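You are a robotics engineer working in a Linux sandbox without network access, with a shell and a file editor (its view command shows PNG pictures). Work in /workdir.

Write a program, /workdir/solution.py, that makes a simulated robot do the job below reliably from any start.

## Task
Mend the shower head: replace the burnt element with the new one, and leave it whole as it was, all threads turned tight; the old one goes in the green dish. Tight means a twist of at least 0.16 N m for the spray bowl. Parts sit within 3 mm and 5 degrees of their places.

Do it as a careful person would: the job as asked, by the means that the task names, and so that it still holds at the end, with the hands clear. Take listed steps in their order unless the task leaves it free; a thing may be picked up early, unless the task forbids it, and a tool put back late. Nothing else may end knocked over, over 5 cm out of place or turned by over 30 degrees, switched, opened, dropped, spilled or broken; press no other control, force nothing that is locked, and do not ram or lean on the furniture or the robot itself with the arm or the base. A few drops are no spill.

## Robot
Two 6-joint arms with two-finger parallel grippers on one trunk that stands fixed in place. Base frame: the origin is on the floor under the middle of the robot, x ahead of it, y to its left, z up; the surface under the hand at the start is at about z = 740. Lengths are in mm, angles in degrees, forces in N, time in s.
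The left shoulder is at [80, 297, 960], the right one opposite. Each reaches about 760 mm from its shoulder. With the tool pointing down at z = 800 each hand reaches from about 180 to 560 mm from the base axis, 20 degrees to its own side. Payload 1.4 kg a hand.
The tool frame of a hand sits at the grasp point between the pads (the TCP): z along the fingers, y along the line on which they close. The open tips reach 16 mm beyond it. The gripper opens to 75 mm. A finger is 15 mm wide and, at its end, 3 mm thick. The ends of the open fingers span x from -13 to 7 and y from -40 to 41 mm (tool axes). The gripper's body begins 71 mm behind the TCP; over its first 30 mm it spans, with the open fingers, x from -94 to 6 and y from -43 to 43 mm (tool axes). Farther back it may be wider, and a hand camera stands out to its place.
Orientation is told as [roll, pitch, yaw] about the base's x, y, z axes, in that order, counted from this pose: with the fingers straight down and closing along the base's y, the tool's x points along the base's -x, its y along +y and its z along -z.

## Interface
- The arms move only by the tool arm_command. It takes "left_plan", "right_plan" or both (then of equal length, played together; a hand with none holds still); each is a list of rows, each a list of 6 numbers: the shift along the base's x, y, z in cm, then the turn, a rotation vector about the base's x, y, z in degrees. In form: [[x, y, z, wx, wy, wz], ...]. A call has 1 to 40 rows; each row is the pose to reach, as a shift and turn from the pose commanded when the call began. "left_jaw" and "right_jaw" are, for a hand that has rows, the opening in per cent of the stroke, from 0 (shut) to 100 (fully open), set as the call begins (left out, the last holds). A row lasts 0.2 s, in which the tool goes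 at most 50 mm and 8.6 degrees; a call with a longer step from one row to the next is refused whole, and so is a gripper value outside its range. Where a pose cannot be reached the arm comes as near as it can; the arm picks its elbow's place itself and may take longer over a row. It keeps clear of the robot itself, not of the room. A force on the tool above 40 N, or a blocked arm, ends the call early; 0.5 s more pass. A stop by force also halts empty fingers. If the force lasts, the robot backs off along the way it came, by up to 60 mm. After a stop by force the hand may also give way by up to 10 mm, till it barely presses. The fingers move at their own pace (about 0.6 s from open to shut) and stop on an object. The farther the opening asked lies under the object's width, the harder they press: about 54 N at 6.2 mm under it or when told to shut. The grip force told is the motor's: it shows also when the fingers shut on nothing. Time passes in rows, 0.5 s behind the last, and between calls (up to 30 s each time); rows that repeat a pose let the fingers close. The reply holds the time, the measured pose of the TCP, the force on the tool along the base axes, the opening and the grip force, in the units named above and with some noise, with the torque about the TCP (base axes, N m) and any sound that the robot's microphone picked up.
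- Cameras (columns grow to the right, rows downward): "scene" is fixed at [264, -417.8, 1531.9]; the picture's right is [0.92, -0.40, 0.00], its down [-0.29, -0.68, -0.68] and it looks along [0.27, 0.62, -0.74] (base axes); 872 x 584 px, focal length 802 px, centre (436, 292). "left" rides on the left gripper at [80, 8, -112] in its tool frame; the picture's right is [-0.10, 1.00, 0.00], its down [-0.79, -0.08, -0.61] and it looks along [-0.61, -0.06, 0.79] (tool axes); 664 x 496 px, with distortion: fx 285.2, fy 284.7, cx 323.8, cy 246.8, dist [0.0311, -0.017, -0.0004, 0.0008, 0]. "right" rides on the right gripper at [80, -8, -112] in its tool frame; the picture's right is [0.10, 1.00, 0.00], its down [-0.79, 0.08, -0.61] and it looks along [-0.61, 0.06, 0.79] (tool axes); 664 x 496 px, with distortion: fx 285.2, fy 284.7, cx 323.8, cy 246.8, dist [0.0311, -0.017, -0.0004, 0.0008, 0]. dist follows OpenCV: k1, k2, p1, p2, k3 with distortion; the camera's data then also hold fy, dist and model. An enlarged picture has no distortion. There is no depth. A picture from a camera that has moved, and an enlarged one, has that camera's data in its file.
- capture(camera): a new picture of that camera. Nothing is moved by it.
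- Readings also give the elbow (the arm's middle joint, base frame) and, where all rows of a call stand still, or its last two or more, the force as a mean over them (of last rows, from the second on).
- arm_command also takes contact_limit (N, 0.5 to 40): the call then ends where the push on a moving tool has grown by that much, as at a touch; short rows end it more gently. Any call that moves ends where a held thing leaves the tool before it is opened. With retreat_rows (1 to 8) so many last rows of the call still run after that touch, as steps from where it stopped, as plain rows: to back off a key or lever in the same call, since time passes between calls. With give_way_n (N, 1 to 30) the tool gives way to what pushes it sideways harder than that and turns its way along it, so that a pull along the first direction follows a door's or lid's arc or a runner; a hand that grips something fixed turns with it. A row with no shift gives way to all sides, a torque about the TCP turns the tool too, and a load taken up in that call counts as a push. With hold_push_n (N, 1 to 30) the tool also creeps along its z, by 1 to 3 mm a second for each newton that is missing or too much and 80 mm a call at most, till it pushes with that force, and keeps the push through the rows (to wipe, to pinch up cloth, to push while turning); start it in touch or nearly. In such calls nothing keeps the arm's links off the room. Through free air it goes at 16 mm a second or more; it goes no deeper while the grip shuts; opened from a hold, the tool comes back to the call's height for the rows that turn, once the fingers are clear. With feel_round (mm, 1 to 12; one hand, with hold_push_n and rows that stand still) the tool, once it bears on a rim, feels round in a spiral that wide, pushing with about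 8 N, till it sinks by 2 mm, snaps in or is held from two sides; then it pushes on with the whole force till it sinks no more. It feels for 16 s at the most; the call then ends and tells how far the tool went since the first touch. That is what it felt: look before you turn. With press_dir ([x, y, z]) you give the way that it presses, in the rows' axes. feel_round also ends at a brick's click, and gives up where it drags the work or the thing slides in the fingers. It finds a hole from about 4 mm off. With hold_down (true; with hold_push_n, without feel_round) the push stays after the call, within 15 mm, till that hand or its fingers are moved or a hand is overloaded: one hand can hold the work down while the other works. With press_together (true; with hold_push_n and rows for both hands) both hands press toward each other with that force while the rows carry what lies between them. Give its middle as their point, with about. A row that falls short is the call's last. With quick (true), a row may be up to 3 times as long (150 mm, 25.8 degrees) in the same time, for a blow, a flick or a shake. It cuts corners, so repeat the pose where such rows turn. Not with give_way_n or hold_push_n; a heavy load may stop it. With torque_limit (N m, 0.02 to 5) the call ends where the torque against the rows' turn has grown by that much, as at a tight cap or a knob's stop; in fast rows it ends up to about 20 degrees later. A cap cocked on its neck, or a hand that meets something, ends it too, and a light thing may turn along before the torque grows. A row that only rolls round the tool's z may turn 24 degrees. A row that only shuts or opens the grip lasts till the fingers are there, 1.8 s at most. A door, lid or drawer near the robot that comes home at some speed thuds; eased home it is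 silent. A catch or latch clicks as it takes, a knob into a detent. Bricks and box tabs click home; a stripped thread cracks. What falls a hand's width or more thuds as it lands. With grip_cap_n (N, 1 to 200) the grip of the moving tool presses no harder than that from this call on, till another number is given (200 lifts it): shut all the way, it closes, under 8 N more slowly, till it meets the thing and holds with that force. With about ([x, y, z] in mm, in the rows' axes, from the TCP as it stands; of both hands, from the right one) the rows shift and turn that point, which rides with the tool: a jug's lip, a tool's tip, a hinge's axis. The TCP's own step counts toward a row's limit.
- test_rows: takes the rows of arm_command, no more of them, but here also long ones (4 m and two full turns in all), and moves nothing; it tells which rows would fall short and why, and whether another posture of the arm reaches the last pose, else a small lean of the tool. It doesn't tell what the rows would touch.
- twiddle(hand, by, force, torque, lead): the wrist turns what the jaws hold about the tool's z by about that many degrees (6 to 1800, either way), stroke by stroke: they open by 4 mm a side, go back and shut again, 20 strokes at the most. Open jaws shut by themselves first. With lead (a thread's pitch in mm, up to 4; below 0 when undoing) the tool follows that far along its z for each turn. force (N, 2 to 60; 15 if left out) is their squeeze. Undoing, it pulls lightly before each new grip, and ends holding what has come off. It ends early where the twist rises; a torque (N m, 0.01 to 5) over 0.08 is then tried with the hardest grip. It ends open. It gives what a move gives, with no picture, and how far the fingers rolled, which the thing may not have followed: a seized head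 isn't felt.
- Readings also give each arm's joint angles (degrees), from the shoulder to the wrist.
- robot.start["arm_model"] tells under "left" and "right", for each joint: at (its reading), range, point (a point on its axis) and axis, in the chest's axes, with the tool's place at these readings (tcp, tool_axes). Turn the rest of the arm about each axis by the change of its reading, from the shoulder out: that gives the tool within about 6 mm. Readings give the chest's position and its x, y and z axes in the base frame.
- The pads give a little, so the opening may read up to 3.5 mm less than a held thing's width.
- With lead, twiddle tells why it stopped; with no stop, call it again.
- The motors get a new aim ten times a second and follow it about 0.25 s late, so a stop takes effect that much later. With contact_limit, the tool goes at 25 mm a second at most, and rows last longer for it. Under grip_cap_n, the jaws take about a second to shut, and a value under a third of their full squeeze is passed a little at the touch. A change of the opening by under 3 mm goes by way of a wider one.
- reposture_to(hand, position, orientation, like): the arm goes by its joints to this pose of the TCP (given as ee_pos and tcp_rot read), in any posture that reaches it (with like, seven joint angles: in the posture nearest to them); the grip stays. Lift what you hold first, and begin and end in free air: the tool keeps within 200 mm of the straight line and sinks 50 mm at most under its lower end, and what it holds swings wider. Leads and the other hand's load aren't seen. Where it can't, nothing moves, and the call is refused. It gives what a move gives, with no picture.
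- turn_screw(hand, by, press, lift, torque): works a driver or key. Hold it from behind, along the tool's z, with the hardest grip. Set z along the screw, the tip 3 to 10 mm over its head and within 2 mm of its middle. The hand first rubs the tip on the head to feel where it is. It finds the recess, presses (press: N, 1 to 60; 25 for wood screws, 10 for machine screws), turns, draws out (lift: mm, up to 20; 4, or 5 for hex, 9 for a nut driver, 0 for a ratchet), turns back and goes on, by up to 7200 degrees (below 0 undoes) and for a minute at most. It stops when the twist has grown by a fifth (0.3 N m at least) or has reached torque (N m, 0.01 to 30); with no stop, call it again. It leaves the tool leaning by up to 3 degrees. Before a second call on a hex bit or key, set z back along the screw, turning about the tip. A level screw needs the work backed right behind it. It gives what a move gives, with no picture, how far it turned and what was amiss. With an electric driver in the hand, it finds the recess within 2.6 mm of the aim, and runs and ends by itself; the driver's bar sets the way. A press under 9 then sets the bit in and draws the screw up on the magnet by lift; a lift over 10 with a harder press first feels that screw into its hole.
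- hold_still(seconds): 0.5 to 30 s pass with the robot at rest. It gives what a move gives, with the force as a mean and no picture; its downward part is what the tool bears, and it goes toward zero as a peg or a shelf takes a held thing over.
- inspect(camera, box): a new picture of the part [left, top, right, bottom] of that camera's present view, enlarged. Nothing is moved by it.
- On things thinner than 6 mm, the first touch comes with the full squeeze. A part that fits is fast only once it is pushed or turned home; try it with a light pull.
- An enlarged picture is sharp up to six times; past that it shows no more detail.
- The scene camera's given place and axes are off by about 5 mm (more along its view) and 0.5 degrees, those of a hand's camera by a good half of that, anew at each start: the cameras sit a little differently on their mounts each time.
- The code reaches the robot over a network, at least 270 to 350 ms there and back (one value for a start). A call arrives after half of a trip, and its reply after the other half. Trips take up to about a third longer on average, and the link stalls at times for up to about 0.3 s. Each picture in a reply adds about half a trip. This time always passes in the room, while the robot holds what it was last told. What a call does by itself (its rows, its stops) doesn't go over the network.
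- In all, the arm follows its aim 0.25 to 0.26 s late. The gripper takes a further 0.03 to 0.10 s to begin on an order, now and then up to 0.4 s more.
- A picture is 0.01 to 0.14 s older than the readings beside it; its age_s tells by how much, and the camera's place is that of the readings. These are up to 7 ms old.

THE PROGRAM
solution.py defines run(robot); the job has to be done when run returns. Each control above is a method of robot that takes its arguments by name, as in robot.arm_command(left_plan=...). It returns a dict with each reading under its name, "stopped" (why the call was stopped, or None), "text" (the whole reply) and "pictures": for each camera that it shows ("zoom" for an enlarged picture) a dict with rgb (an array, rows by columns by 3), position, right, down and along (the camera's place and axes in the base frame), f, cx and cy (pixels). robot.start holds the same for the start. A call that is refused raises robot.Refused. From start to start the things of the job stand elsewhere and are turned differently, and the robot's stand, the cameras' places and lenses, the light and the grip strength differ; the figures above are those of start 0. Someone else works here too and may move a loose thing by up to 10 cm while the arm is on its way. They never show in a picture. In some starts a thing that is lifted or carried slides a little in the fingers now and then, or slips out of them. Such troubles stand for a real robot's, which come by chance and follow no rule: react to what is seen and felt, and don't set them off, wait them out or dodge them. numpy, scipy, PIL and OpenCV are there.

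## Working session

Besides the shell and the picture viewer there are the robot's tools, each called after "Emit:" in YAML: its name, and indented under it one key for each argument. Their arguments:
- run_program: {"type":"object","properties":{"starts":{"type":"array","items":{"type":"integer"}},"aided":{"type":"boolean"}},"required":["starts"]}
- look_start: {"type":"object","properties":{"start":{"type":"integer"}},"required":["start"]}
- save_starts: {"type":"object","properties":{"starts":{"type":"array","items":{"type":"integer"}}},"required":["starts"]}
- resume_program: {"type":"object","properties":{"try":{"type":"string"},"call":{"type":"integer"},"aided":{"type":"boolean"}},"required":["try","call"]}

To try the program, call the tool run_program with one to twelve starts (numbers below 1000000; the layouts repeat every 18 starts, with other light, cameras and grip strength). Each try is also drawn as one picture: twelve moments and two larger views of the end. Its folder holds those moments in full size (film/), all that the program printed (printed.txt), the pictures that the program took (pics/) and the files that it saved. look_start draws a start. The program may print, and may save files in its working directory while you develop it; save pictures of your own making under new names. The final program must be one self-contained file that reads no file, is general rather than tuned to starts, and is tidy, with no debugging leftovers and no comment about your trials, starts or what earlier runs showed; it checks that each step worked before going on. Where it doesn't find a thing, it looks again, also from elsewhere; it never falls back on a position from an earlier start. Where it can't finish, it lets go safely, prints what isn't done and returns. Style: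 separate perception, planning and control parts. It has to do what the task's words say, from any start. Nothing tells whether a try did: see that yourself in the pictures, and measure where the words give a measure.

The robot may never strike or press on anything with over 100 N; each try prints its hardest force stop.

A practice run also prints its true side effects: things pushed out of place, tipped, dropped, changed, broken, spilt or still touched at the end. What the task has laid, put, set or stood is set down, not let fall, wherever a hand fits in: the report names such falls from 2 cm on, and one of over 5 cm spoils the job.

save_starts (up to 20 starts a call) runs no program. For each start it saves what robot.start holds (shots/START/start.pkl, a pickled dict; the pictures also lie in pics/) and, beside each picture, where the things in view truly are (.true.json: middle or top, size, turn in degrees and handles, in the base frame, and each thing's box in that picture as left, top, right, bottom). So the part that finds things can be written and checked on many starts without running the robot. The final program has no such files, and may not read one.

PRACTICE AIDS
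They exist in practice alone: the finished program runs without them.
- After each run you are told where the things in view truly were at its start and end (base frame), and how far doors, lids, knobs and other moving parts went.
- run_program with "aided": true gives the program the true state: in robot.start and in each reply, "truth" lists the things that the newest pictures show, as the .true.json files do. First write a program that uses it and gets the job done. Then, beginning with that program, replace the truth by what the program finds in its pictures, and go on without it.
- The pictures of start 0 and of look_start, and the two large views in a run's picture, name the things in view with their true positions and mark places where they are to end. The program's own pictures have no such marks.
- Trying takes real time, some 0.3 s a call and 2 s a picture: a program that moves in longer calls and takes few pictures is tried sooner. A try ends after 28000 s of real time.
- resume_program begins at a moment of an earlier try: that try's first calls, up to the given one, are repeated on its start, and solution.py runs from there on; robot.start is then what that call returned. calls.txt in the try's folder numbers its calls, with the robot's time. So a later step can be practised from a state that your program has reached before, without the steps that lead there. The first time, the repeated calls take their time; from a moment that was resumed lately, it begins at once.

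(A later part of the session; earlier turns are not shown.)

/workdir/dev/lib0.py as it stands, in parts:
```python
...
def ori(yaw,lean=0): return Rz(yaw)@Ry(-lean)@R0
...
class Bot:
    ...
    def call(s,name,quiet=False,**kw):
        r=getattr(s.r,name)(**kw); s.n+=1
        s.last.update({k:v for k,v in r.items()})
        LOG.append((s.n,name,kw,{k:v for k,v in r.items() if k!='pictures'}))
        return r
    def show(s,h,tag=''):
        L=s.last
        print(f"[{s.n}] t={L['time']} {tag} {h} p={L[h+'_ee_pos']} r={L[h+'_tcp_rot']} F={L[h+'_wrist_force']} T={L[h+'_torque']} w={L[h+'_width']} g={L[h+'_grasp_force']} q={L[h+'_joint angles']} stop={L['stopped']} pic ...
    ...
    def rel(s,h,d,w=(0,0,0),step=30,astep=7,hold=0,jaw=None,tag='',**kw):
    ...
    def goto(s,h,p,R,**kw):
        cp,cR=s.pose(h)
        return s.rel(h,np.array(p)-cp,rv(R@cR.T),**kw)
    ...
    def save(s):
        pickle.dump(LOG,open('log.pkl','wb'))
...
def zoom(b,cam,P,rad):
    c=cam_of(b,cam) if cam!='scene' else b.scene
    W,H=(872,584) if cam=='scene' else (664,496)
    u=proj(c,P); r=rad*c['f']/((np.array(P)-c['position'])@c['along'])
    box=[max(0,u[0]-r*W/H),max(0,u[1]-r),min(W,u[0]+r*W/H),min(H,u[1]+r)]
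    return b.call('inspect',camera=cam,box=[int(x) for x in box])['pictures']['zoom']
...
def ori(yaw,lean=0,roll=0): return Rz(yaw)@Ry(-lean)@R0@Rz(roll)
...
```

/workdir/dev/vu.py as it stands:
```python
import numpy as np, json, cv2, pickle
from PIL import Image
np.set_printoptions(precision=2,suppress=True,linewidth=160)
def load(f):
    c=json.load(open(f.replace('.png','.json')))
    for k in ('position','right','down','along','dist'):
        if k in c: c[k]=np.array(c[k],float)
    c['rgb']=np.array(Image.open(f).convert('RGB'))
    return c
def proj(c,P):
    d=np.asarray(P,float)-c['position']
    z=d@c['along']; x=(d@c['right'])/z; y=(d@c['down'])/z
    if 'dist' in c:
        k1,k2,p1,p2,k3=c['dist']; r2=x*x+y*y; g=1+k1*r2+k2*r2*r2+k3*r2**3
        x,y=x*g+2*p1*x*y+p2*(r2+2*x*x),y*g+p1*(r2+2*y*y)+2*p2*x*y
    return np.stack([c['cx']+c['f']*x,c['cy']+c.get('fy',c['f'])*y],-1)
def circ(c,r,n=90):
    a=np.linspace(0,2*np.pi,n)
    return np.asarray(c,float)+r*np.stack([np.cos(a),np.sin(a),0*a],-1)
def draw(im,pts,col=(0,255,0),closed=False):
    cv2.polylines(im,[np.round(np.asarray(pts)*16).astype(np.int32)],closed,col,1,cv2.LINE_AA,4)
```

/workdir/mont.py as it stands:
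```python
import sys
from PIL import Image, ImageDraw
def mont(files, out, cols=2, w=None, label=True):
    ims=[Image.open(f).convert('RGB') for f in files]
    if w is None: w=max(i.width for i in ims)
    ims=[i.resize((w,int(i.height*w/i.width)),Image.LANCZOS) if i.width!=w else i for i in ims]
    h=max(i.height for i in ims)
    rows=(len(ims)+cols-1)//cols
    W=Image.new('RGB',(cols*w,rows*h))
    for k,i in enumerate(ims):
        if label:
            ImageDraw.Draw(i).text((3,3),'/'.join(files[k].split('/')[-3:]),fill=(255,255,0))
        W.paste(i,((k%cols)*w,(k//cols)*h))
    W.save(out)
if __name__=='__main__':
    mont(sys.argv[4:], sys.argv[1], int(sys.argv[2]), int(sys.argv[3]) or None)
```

Emit:
resume_program:
  try: "010_start15"
  call: 106
  aided: true

```text
start 15: the program ran to its end; ended at 362 s after 16 calls; force stops 0; side effects: shower burnt is still touched; picture: runs/011_start15/film.png
truly, at the start (base frame, mm): new element middle [532.0, 87.0, 776.0], turned 104.0 degrees; spray bowl middle [475.0, 190.0, 824.0], turned -90.0 degrees; scrap dish top [475.0, -75.0, 756.0], turned -90.0 degrees; shower housing middle [507.0, 190.0, 774.0], turned -90.0 degrees; green dish middle [475.0, -75.0, 763.0], turned -90.0 degrees; shower work board middle [535.0, 190.0, 761.0], turned -90.0 degrees
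truly, at the end (base frame, mm): heating chamber middle [395.0, 282.0, 780.0], turned -90.0 degrees; new element middle [532.0, 87.0, 776.0], turned 104.0 degrees; spray bowl middle [470.0, 340.0, 788.0], turned 87.0 degrees; burnt element middle [518.0, 188.0, 890.0], turned -45.0 degrees; scrap dish top [475.0, -75.0, 756.0], turned -90.0 degrees; shower housing middle [507.0, 190.0, 774.0], turned -90.0 degrees; shower work board middle [535.0, 190.0, 761.0], turned -90.0 degrees; green dish middle [475.0, -75.0, 763.0], turned -90.0 degrees; shower leaflet middle [830.0, 196.0, 873.0], turned -89.0 degrees
[2] t=343.7  right p=[443.7, 147.3, 814.6] r=[54.4, 0.5, -35.8] F=[3.5, 4.6, -0.7] T=[0.08, -0.04, 0.04] w=0.0 g=34.2 q=[42.4, 49.7, 0.0, 98.3, -21.7, 80.2, 83.4] stop=None pics=[]
[3] t=345.1  left p=[462.9, 189.2, 916.2] r=[1.1, -31.0, -46.0] F=[-0.7, 0.5, -1.8] T=[0.03, -0.05, -0.02] w=30.7 g=50.2 q=[12.1, 17.3, 0.0, 101.4, 34.4, 74.2, -29.9] stop=None pics=[]
[6] t=347.3  right p=[384.4, 63.2, 811.3] r=[48.0, 0.8, -36.8] F=[1.2, 1.3, -2.5] T=[-0.04, 0.05, -0.07] w=0.0 g=34.8 q=[39.6, 34.8, 0.0, 123.3, -25.2, 79.4, 81.4] stop=None pics=[]
[7] t=351.1  right p=[401.8, 41.5, 903.8] r=[0.6, -68.5, 50.6] F=[1.8, 2.2, -0.8] T=[-0.02, 0.04, -0.05] w=0.0 g=34.1 q=[42.4, 17.4, 0.0, 131.5, -37.3, 81.8, -3.0] stop=None pics=[]
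    T: [('burnt element', [457.0, 189.0, 895.0], -90.0, 0)]
[10] t=353.3  left p=[460.8, 190.1, 955.6] r=[0.7, -30.4, -45.7] F=[-0.6, -0.1, -1.6] T=[0.0, -0.06, -0.01] w=30.7 g=49.7 q=[12.0, 15.8, 0.0, 94.0, 43.8, 74.2, -29.9] stop=None pics=[]
    T: [('burnt element', [457.0, 189.0, 934.0], -90.0, 0)]
[12] t=356.4  left p=[459.0, 188.0, 959.5] r=[0.3, -30.6, 3.8] F=[-3.6, 2.0, -2.4] T=[-0.03, -0.05, -0.02] w=30.7 g=49.6 q=[18.2, 14.1, 0.0, 95.6, 41.6, 101.3, 19.3] stop=None pics=[]
    T: [('burnt element', [460.0, 187.0, 939.0], -40.0, 1)]
[14] t=359.7  right p=[304.9, -194.7, 952.8] r=[0.9, -22.3, 1.3] F=[0.0, -0.1, -1.8] T=[0.05, -0.05, 0.08] w=0.0 g=34.5 q=[24.6, -11.5, 0.0, 121.2, 49.3, 97.8, 21.7] stop=None pics=[]
[15] t=361.5  left p=[530.2, 190.0, 911.1] r=[0.6, -7.3, 1.7] F=[-3.4, 0.6, -0.6] T=[0.03, -0.06, 0.02] w=30.7 g=49.7 q=[12.7, 63.6, 0.0, 22.2, 87.3, 92.4, 14.3] stop=None pics=[]
    > left hand out of reach, approached as far as the arm can: row 5 (row 5: joint 4 at its end (1 is at the shoulder); short by 20.0 mm and 6.0 degrees)
    T: [('shower housing', [507.0, 190.0, 774.0], -90.0, 0)]
```

```bash
cd /workdir; R=runs/011_start15; tail -1 $R/calls.txt; F=($(ls $R/pics/*zoom.png | tail -6)); echo ${F[@]}; python3 mont.py pics/m.png 3 600 ${F[@]}
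```

```text
122 361.8 s inspect
runs/011_start15/pics/129_zoom.png runs/011_start15/pics/130_zoom.png runs/011_start15/pics/134_zoom.png runs/011_start15/pics/136_zoom.png runs/011_start15/pics/138_zoom.png runs/011_start15/pics/142_zoom.png
```

View /workdir/pics/m.png

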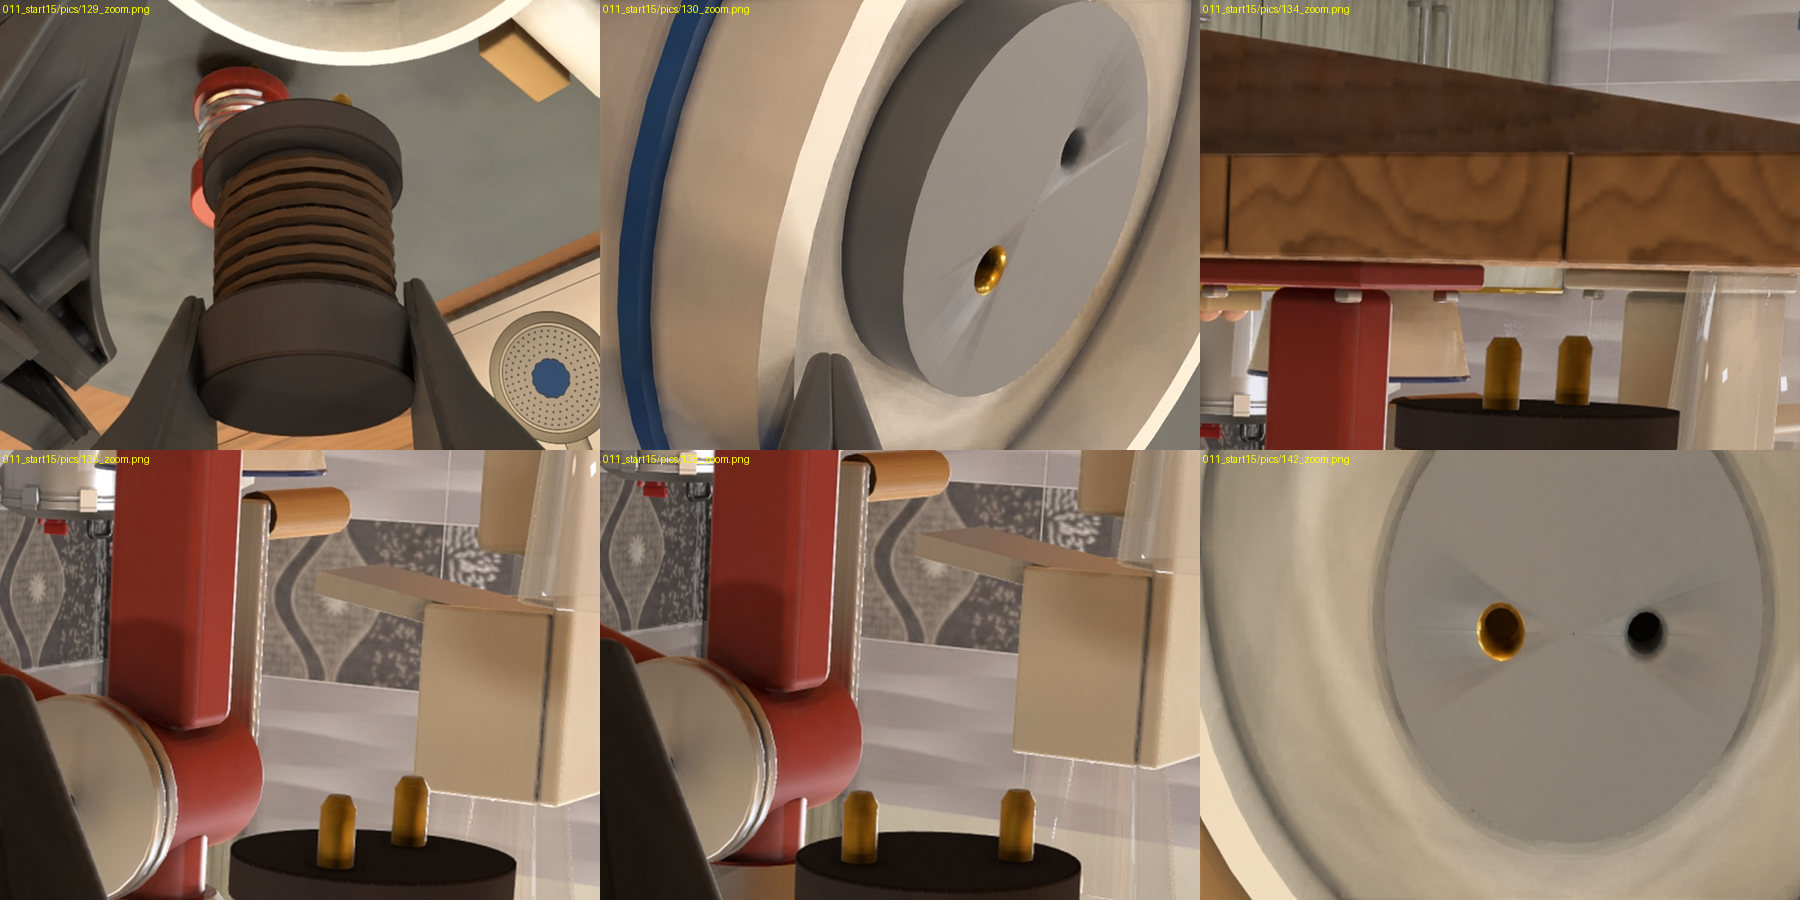

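```bash
cd /workdir; cat > dev/e9.py <<'EOF'
def run(robot):
    b=Bot(robot); h='left'; g='right'
    b.scene=robot.start['pictures']['scene']
    b.goto(g,[200,-380,950],ori(0),hold=0)
    P=np.array([420,230,930.])
    d=P-b.scene['position']; d/=np.linalg.norm(d)
    x=np.array([-1.,0,0]); x-=d*(d@x); x/=np.linalg.norm(x)
    R=np.stack([x,d,np.cross(x,d)],1)
    b.goto(h,P,R,hold=1); b.goto(h,P,R,hold=1)
    zoom(b,'scene',P-90*R[:,2],125); zoom(b,'scene',P-20*R[:,2],55)
    # front view
    R2=np.stack([-d,x,np.cross(-d,x)],1)
    b.goto(h,P,R2,hold=1); b.goto(h,P,R2,hold=1)
    zoom(b,'scene',P-90*R2[:,2],125)
    b.goto(h,[380,330,880],ori(0,0),hold=1)
    for j in (100,50,0):
        b.rel(h,[0,0,0],jaw=j,hold=4); b.call('inspect',camera=h,box=[200,130,460,330]); b.call('inspect',camera=h,box=[0,0,664,496])
    # repeatability
    b.goto(h,[465,190,900],ori(0,45),hold=1,jaw=100)
    for k in range(8):
        off=np.array([[0,0,0],[0,0,0],[1,0,0],[1,1,0],[0,1,0],[0,0,0],[-.5,-.5,0],[0,0,0]][k],float)
        prev=np.zeros(3) if k==0 else np.array([[0,0,0],[0,0,0],[1,0,0],[1,1,0],[0,1,0],[0,0,0],[-.5,-.5,0],[0,0,0]][k-1],float)
        e=off-prev
        rows=[np.r_[(e+np.array([0,6,14])*f)/10,np.array([0,0,3.])*f] for f in (.5,1,1,.75,.5,.25,0,0)]
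        b.call('arm_command',left_plan=[[float(v) for v in r] for r in rows]); b.show(h,str(off))
        zoom(b,h,[475,190,844],55)
    for d in ([1,0,0],)*5+([-1,0,0],)*7+([0,1,0],)*4+([0,-1,0],)*7:
        b.rel(h,d,hold=1,tag=str(d))
    b.call('hold_still',seconds=3); b.show(h)
    b.save()
EOF
cat dev/lib0.py dev/e9.py > solution.py
```

```text
(no output)
```

Emit:
run_program:
  starts: [15]
  aided: true

```text
start 15: the program ran to its end; ended at 81 s after 59 calls; force stops 0; side effects: none; picture: runs/012_start15/film.png
truly, at the start (base frame, mm): new element middle [532.0, 87.0, 776.0], turned 104.0 degrees; spray bowl middle [475.0, 190.0, 824.0], turned -90.0 degrees; scrap dish top [475.0, -75.0, 756.0], turned -90.0 degrees; shower housing middle [507.0, 190.0, 774.0], turned -90.0 degrees; green dish middle [475.0, -75.0, 763.0], turned -90.0 degrees; shower work board middle [535.0, 190.0, 761.0], turned -90.0 degrees
truly, at the end (base frame, mm): new element middle [532.0, 87.0, 776.0], turned 104.0 degrees; spray bowl middle [475.0, 190.0, 824.0], turned -90.0 degrees; scrap dish top [475.0, -75.0, 756.0], turned -90.0 degrees; shower housing middle [507.0, 190.0, 774.0], turned -90.0 degrees; shower work board middle [535.0, 190.0, 761.0], turned -90.0 degrees; green dish middle [475.0, -75.0, 763.0], turned -90.0 degrees; shower leaflet middle [830.0, 196.0, 873.0], turned -89.0 degrees
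.9, 9.4, 0.0, 122.5, 4.9, 103.6, 13.3] stop=None pics=[]
[47] t=63.5 [-1, 0, 0] left p=[462.9, 192.4, 897.7] r=[0.8, -44.7, -0.6] F=[3.9, -0.6, 0.1] T=[0.05, 0.06, 0.0] w=74.9 g=0.1 q=[19.0, 9.3, 0.0, 122.7, 4.9, 103.6, 13.3] stop=None pics=[]
[48] t=64.7 [0, 1, 0] left p=[462.6, 193.3, 898.5] r=[0.8, -44.8, -0.5] F=[2.0, 0.0, 0.1] T=[-0.01, 0.03, 0.02] w=74.9 g=0.1 q=[18.9, 9.1, 0.0, 122.9, 4.9, 103.6, 13.3] stop=None pics=[]
[49] t=65.9 [0, 1, 0] left p=[463.0, 194.6, 899.6] r=[0.7, -44.9, -0.3] F=[2.7, -2.2, -0.2] T=[0.04, 0.04, 0.0] w=74.9 g=0.1 q=[18.7, 8.9, 0.0, 122.9, 4.9, 103.5, 13.3] stop=None pics=[]
[50] t=67.1 [0, 1, 0] left p=[462.0, 195.1, 898.3] r=[0.7, -44.8, -0.3] F=[3.1, -1.5, -0.9] T=[0.02, 0.05, 0.01] w=74.9 g=0.1 q=[18.6, 8.9, 0.0, 123.1, 4.8, 103.5, 13.3] stop=None pics=[]
[51] t=68.3 [0, 1, 0] left p=[462.7, 196.2, 898.4] r=[0.8, -44.8, -0.3] F=[1.1, -0.8, -0.1] T=[0.0, 0.01, 0.01] w=74.9 g=0.1 q=[18.4, 8.9, 0.0, 123.1, 4.8, 103.4, 13.1] stop=None pics=[]
[52] t=69.5 [0, -1, 0] left p=[462.1, 194.8, 898.3] r=[0.8, -44.8, -0.5] F=[1.0, -1.2, -0.3] T=[-0.01, 0.07, 0.03] w=74.9 g=0.1 q=[18.6, 8.9, 0.0, 123.1, 4.8, 103.4, 13.1] stop=None pics=[]
[53] t=70.7 [0, -1, 0] left p=[462.0, 194.3, 898.3] r=[0.8, -44.8, -0.5] F=[1.9, 0.5, -0.6] T=[0.01, 0.01, 0.01] w=74.9 g=0.1 q=[18.7, 8.9, 0.0, 123.1, 4.8, 103.4, 13.1] stop=None pics=[]
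[54] t=71.8 [0, -1, 0] left p=[461.8, 193.7, 898.4] r=[0.8, -44.8, -0.6] F=[-1.6, 1.1, -1.0] T=[-0.01, 0.01, -0.01] w=74.9 g=0.0 q=[18.8, 8.9, 0.0, 123.1, 4.8, 103.5, 13.1] stop=None pics=[]
[55] t=73.0 [0, -1, 0] left p=[462.1, 192.4, 898.7] r=[0.8, -44.9, -0.8] F=[-1.1, 0.1, -0.6] T=[0.04, 0.01, -0.01] w=74.9 g=0.1 q=[19.0, 8.9, 0.0, 123.0, 4.8, 103.5, 13.2] stop=None pics=[]
[56] t=74.2 [0, -1, 0] left p=[462.0, 191.9, 898.4] r=[0.8, -44.9, -0.9] F=[-2.6, 0.1, 0.1] T=[0.0, 0.08, -0.02] w=74.9 g=0.0 q=[19.1, 9.0, 0.0, 123.0, 4.8, 103.5, 13.2] stop=None pics=[]
[57] t=75.4 [0, -1, 0] left p=[462.7, 190.5, 899.5] r=[0.7, -45.0, -0.9] F=[-1.7, 1.6, 0.1] T=[-0.01, -0.01, -0.01] w=74.9 g=0.1 q=[19.2, 9.0, 0.0, 122.9, 4.8, 103.5, 13.2] stop=None pics=[]
[58] t=76.6 [0, -1, 0] left p=[462.1, 188.9, 899.6] r=[0.7, -45.0, -1.1] F=[-2.2, 1.7, 0.0] T=[0.0, 0.03, -0.03] w=74.9 g=0.1 q=[19.4, 9.0, 0.0, 122.8, 4.8, 103.5, 13.2] stop=None pics=[]
[59] t=80.4  left p=[462.4, 188.7, 899.8] r=[0.7, -45.1, -1.1] F=[-2.3, 0.7, -0.2] T=[-0.03, 0.01, -0.04] w=74.9 g=0.0 q=[19.5, 9.0, 0.0, 122.8, 4.8, 103.5, 13.2] stop=None pics=[]
```

```bash
cd /workdir; R=runs/012_start15; sed -n '9,30p' $R/printed.txt | sed 's/F=.*q=/q=/; s/stop.*//' ; F=($(ls $R/pics/*zoom.png)); echo ${F[@]:0:10}; python3 mont.py pics/m.png 2 872 ${F[@]:0:4}
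```

```text
[16] t=23.5  left p=[378.2, 328.9, 878.2] r=[0.2, 0.0, 1.1] q=[-4.6, 23.5, 0.0, 99.6, 56.9, 90.2, -3.5] 
[19] t=26.7  left p=[463.5, 192.1, 898.1] r=[1.3, -44.3, -1.7] q=[18.9, 9.6, 0.0, 122.1, 5.7, 103.2, 12.5] 
[20] t=29.1 [0. 0. 0.] left p=[464.8, 193.0, 900.8] r=[0.9, -45.1, 0.1] q=[19.0, 9.2, 0.0, 122.3, 5.2, 104.2, 13.7] 
[22] t=32.0 [0. 0. 0.] left p=[465.2, 192.7, 900.8] r=[0.8, -45.2, -0.2] q=[18.9, 9.3, 0.0, 122.3, 5.1, 103.9, 13.4] 
[24] t=34.8 [1. 0. 0.] left p=[466.5, 192.5, 900.2] r=[0.7, -45.1, 0.1] q=[19.0, 9.6, 0.0, 121.9, 5.1, 104.1, 13.8] 
[26] t=37.6 [1. 1. 0.] left p=[465.9, 194.5, 901.0] r=[0.7, -45.0, 0.1] q=[18.6, 9.3, 0.0, 122.1, 5.3, 103.8, 13.5] 
[28] t=40.4 [0. 1. 0.] left p=[463.8, 193.8, 901.2] r=[0.6, -45.1, 0.2] q=[18.8, 9.0, 0.0, 122.5, 5.2, 103.9, 13.7] 
[30] t=43.2 [0. 0. 0.] left p=[465.3, 192.9, 901.1] r=[0.5, -45.0, 0.4] q=[18.9, 9.3, 0.0, 122.1, 5.4, 104.0, 13.9] 
[32] t=46.0 [-0.5 -0.5  0. ] left p=[464.5, 192.8, 900.3] r=[0.6, -44.9, 0.2] q=[18.9, 9.2, 0.0, 122.3, 5.3, 103.9, 13.8] 
[34] t=48.9 [0. 0. 0.] left p=[464.8, 193.6, 900.7] r=[0.6, -45.1, -0.1] q=[18.7, 9.1, 0.0, 122.4, 5.1, 103.7, 13.4] 
[36] t=50.5 [1, 0, 0] left p=[464.8, 193.2, 899.2] r=[0.7, -44.9, -0.2] q=[18.8, 9.4, 0.0, 122.4, 5.0, 103.6, 13.4] 
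[37] t=51.7 [1, 0, 0] left p=[466.0, 193.7, 898.7] r=[0.7, -44.9, -0.2] q=[18.7, 9.6, 0.0, 122.2, 5.0, 103.6, 13.4] 
[38] t=52.9 [1, 0, 0] left p=[466.2, 193.6, 898.8] r=[0.7, -44.9, -0.2] q=[18.7, 9.7, 0.0, 122.1, 5.0, 103.6, 13.3] 
[39] t=54.0 [1, 0, 0] left p=[467.6, 192.9, 898.8] r=[0.7, -44.9, -0.3] q=[18.7, 10.0, 0.0, 121.8, 5.0, 103.5, 13.3] 
[40] t=55.2 [1, 0, 0] left p=[469.2, 193.0, 898.7] r=[0.7, -45.0, -0.2] q=[18.6, 10.3, 0.0, 121.5, 5.0, 103.5, 13.3] 
[41] t=56.4 [-1, 0, 0] left p=[468.9, 192.1, 899.0] r=[0.7, -45.0, -0.3] q=[18.7, 10.2, 0.0, 121.5, 5.0, 103.6, 13.3] 
[42] t=57.6 [-1, 0, 0] left p=[468.5, 191.7, 898.9] r=[0.7, -45.0, -0.4] q=[18.8, 10.2, 0.0, 121.6, 5.0, 103.6, 13.3] 
[43] t=58.8 [-1, 0, 0] left p=[467.6, 192.0, 898.9] r=[0.7, -45.0, -0.4] q=[18.8, 10.0, 0.0, 121.8, 5.0, 103.6, 13.3] 
[44] t=60.0 [-1, 0, 0] left p=[466.5, 191.8, 899.2] r=[0.7, -45.0, -0.5] q=[18.9, 9.8, 0.0, 122.0, 4.9, 103.6, 13.3] 
[45] t=61.2 [-1, 0, 0] left p=[464.8, 192.7, 897.6] r=[0.8, -44.7, -0.5] q=[18.8, 9.7, 0.0, 122.4, 4.9, 103.6, 13.3] 
[46] t=62.4 [-1, 0, 0] left p=[464.1, 192.7, 898.2] r=[0.8, -44.8, -0.6] q=[18.9, 9.4, 0.0, 122.5, 4.9, 103.6, 13.3] 
[47] t=63.5 [-1, 0, 0] left p=[462.9, 192.4, 897.7] r=[0.8, -44.7, -0.6] q=[19.0, 9.3, 0.0, 122.7, 4.9, 103.6, 13.3] 
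runs/012_start15/pics/005_zoom.png runs/012_start15/pics/006_zoom.png runs/012_start15/pics/010_zoom.png runs/012_start15/pics/014_zoom.png runs/012_start15/pics/015_zoom.png runs/012_start15/pics/017_zoom.png runs/012_start15/pics/018_zoom.png runs/012_start15/pics/021_zoom.png runs/012_start15/pics/022_zoom.png runs/012_start15/pics/026_zoom.png
```

View /workdir/pics/m.png

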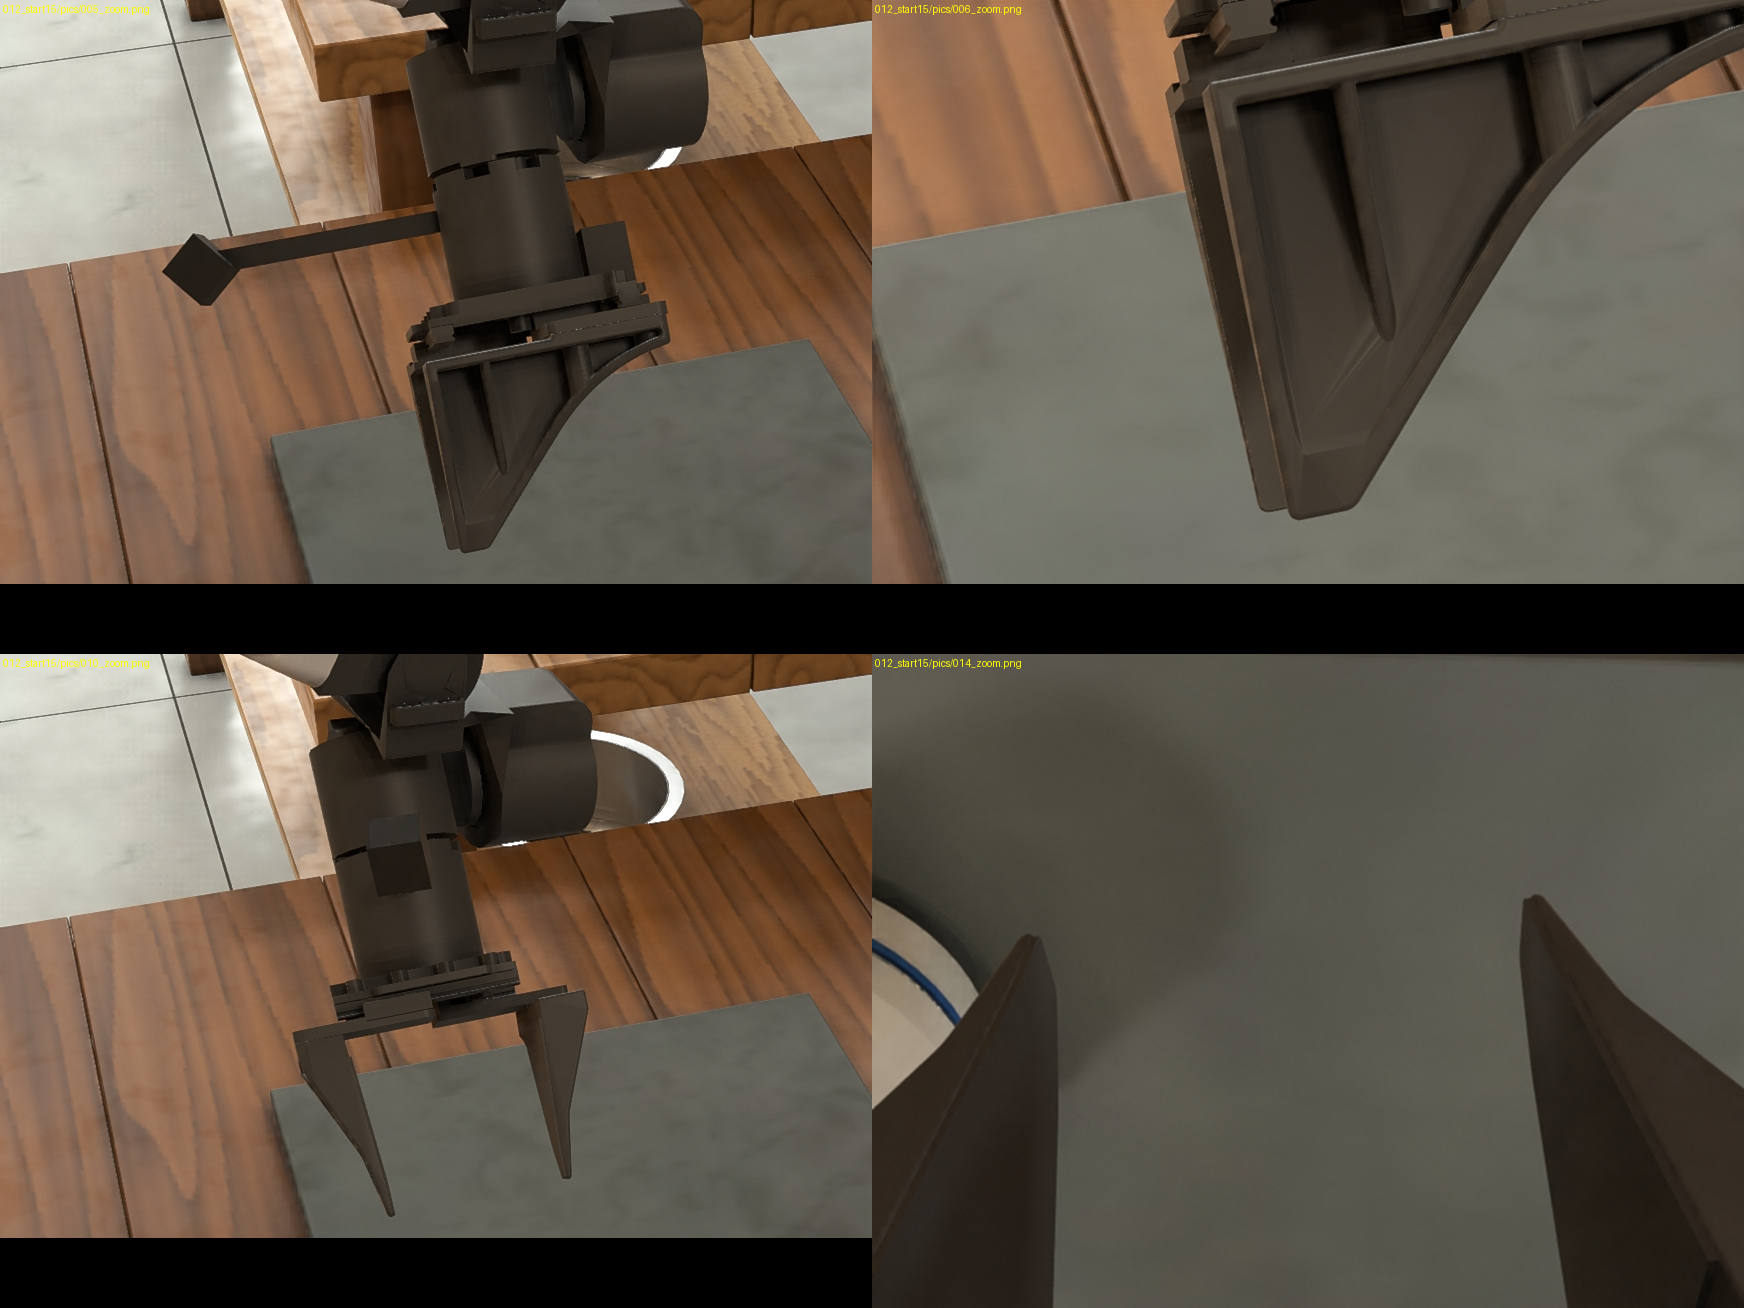

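```bash
mkdir -p /workdir/src; cd /workdir; cat > src/a_geometry.py <<'EOF'
"""Mends the shower head: opens it, swaps the burnt element for the new one and closes it again.

The left hand does the work, guided by its own camera; the right hand holds the housing down.
Parts: geometry, models, perception, planning, control, the job. Units are mm, degrees and N.
"""
import itertools

import cv2
import numpy as np
from scipy.spatial.transform import Rotation

# ======================================================================================
# Geometry
# ======================================================================================

X, Y, Z = np.eye(3)
FINGERS_DOWN = np.diag([-1.0, 1.0, -1.0])


def unit(v):
    v = np.asarray(v, float)
    return v / np.maximum(np.linalg.norm(v, axis=-1, keepdims=True), 1e-12)


def turn(vector):
    """Rotation matrix of a rotation vector given in degrees."""
    return Rotation.from_rotvec(np.radians(vector)).as_matrix()


def turn_vector(matrix):
    return np.degrees(Rotation.from_matrix(matrix).as_rotvec())


def swing(a, b):
    """The smallest rotation that takes direction a to direction b."""
    return Rotation.align_vectors([unit(b)], [unit(a)])[0].as_matrix()


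def angle_between(a, b):
    return float(np.degrees(np.arccos(np.clip(unit(a) @ unit(b), -1, 1))))


def heading(v):
    return float(np.degrees(np.arctan2(v[1], v[0])))


def wrap(angle, period=360.0):
    return (angle + period / 2) % period - period / 2


def flat(v):
    return np.asarray(v, float) * [1, 1, 0]


def attitude(yaw, lean=0.0, roll=0.0):
    """Tool axes: fingers lean from straight down towards the heading `yaw`, then roll."""
    return turn(Z * yaw) @ turn(-Y * lean) @ FINGERS_DOWN @ turn(Z * roll)


class Pose:
    """A rigid placement: axes R (columns) and origin p."""

    def __init__(self, p=(0, 0, 0), R=None):
        self.p = np.array(p, float)
        self.R = np.eye(3) if R is None else np.array(R, float)

    def __matmul__(self, other):
        return Pose(self.at(other.p), self.R @ other.R)

    def inverse(self):
        return Pose(-self.p @ self.R, self.R.T)

    def at(self, points):
        return np.asarray(points, float) @ self.R.T + self.p

    def local(self, points):
        return (np.asarray(points, float) - self.p) @ self.R

    def shifted(self, d):
        return Pose(self.p + d, self.R)

    def turned(self, rotation, about=None):
        about = self.p if about is None else np.asarray(about, float)
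        return Pose(about + rotation @ (self.p - about), rotation @ self.R)

    @property
    def axis(self):
        return self.R[:, 2]

    @property
    def yaw(self):
        return heading(self.R[:, 0])
EOF
cat > dev/models0.py <<'EOF'
class Shape:
    def __init__(self, profile=(), rings=(), walls=(), lines=(), boxes=(), spins=True):
        self.profile=np.array(profile,float).reshape(-1,2)
        self.rings=[tuple(r)+(0,0)*(len(r)==2) for r in rings]
        self.walls=walls; self.lines=np.array(lines,float).reshape(-1,2,3); self.spins=spins
EOF
cat > /tmp/a.py <<'EOF'
import sys; sys.path.insert(0,'/workdir/dev')
from vu import *
from PIL import Image
ims=['runs/012_start15/pics/026_zoom.png','runs/012_start15/pics/015_zoom.png']
import glob
for f in ims: print(json.load(open(f.replace('.png','.json'))))
EOF
python3 /tmp/a.py; python3 mont.py pics/m.png 2 664 runs/012_start15/pics/026_zoom.png runs/012_start15/pics/018_zoom.png
```

```text
{'position': [330.0, 199.1, 923.4], 'right': [0.0576, 0.9951, 0.0797], 'down': [0.1208, -0.0862, 0.989], 'along': [0.991, -0.0473, -0.1252], 'f': 705.7, 'cx': 365.9, 'cy': 519.0, 'age_s': 0.022}
{'position': [298.9, 334.4, 990.1], 'right': [0.0751, 0.9972, 0.0015], 'down': [0.7892, -0.0604, 0.6112], 'along': [0.6096, -0.0447, -0.7915], 'f': 281.2, 'cx': 323.8, 'cy': 247.1, 'age_s': 0.031}
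```

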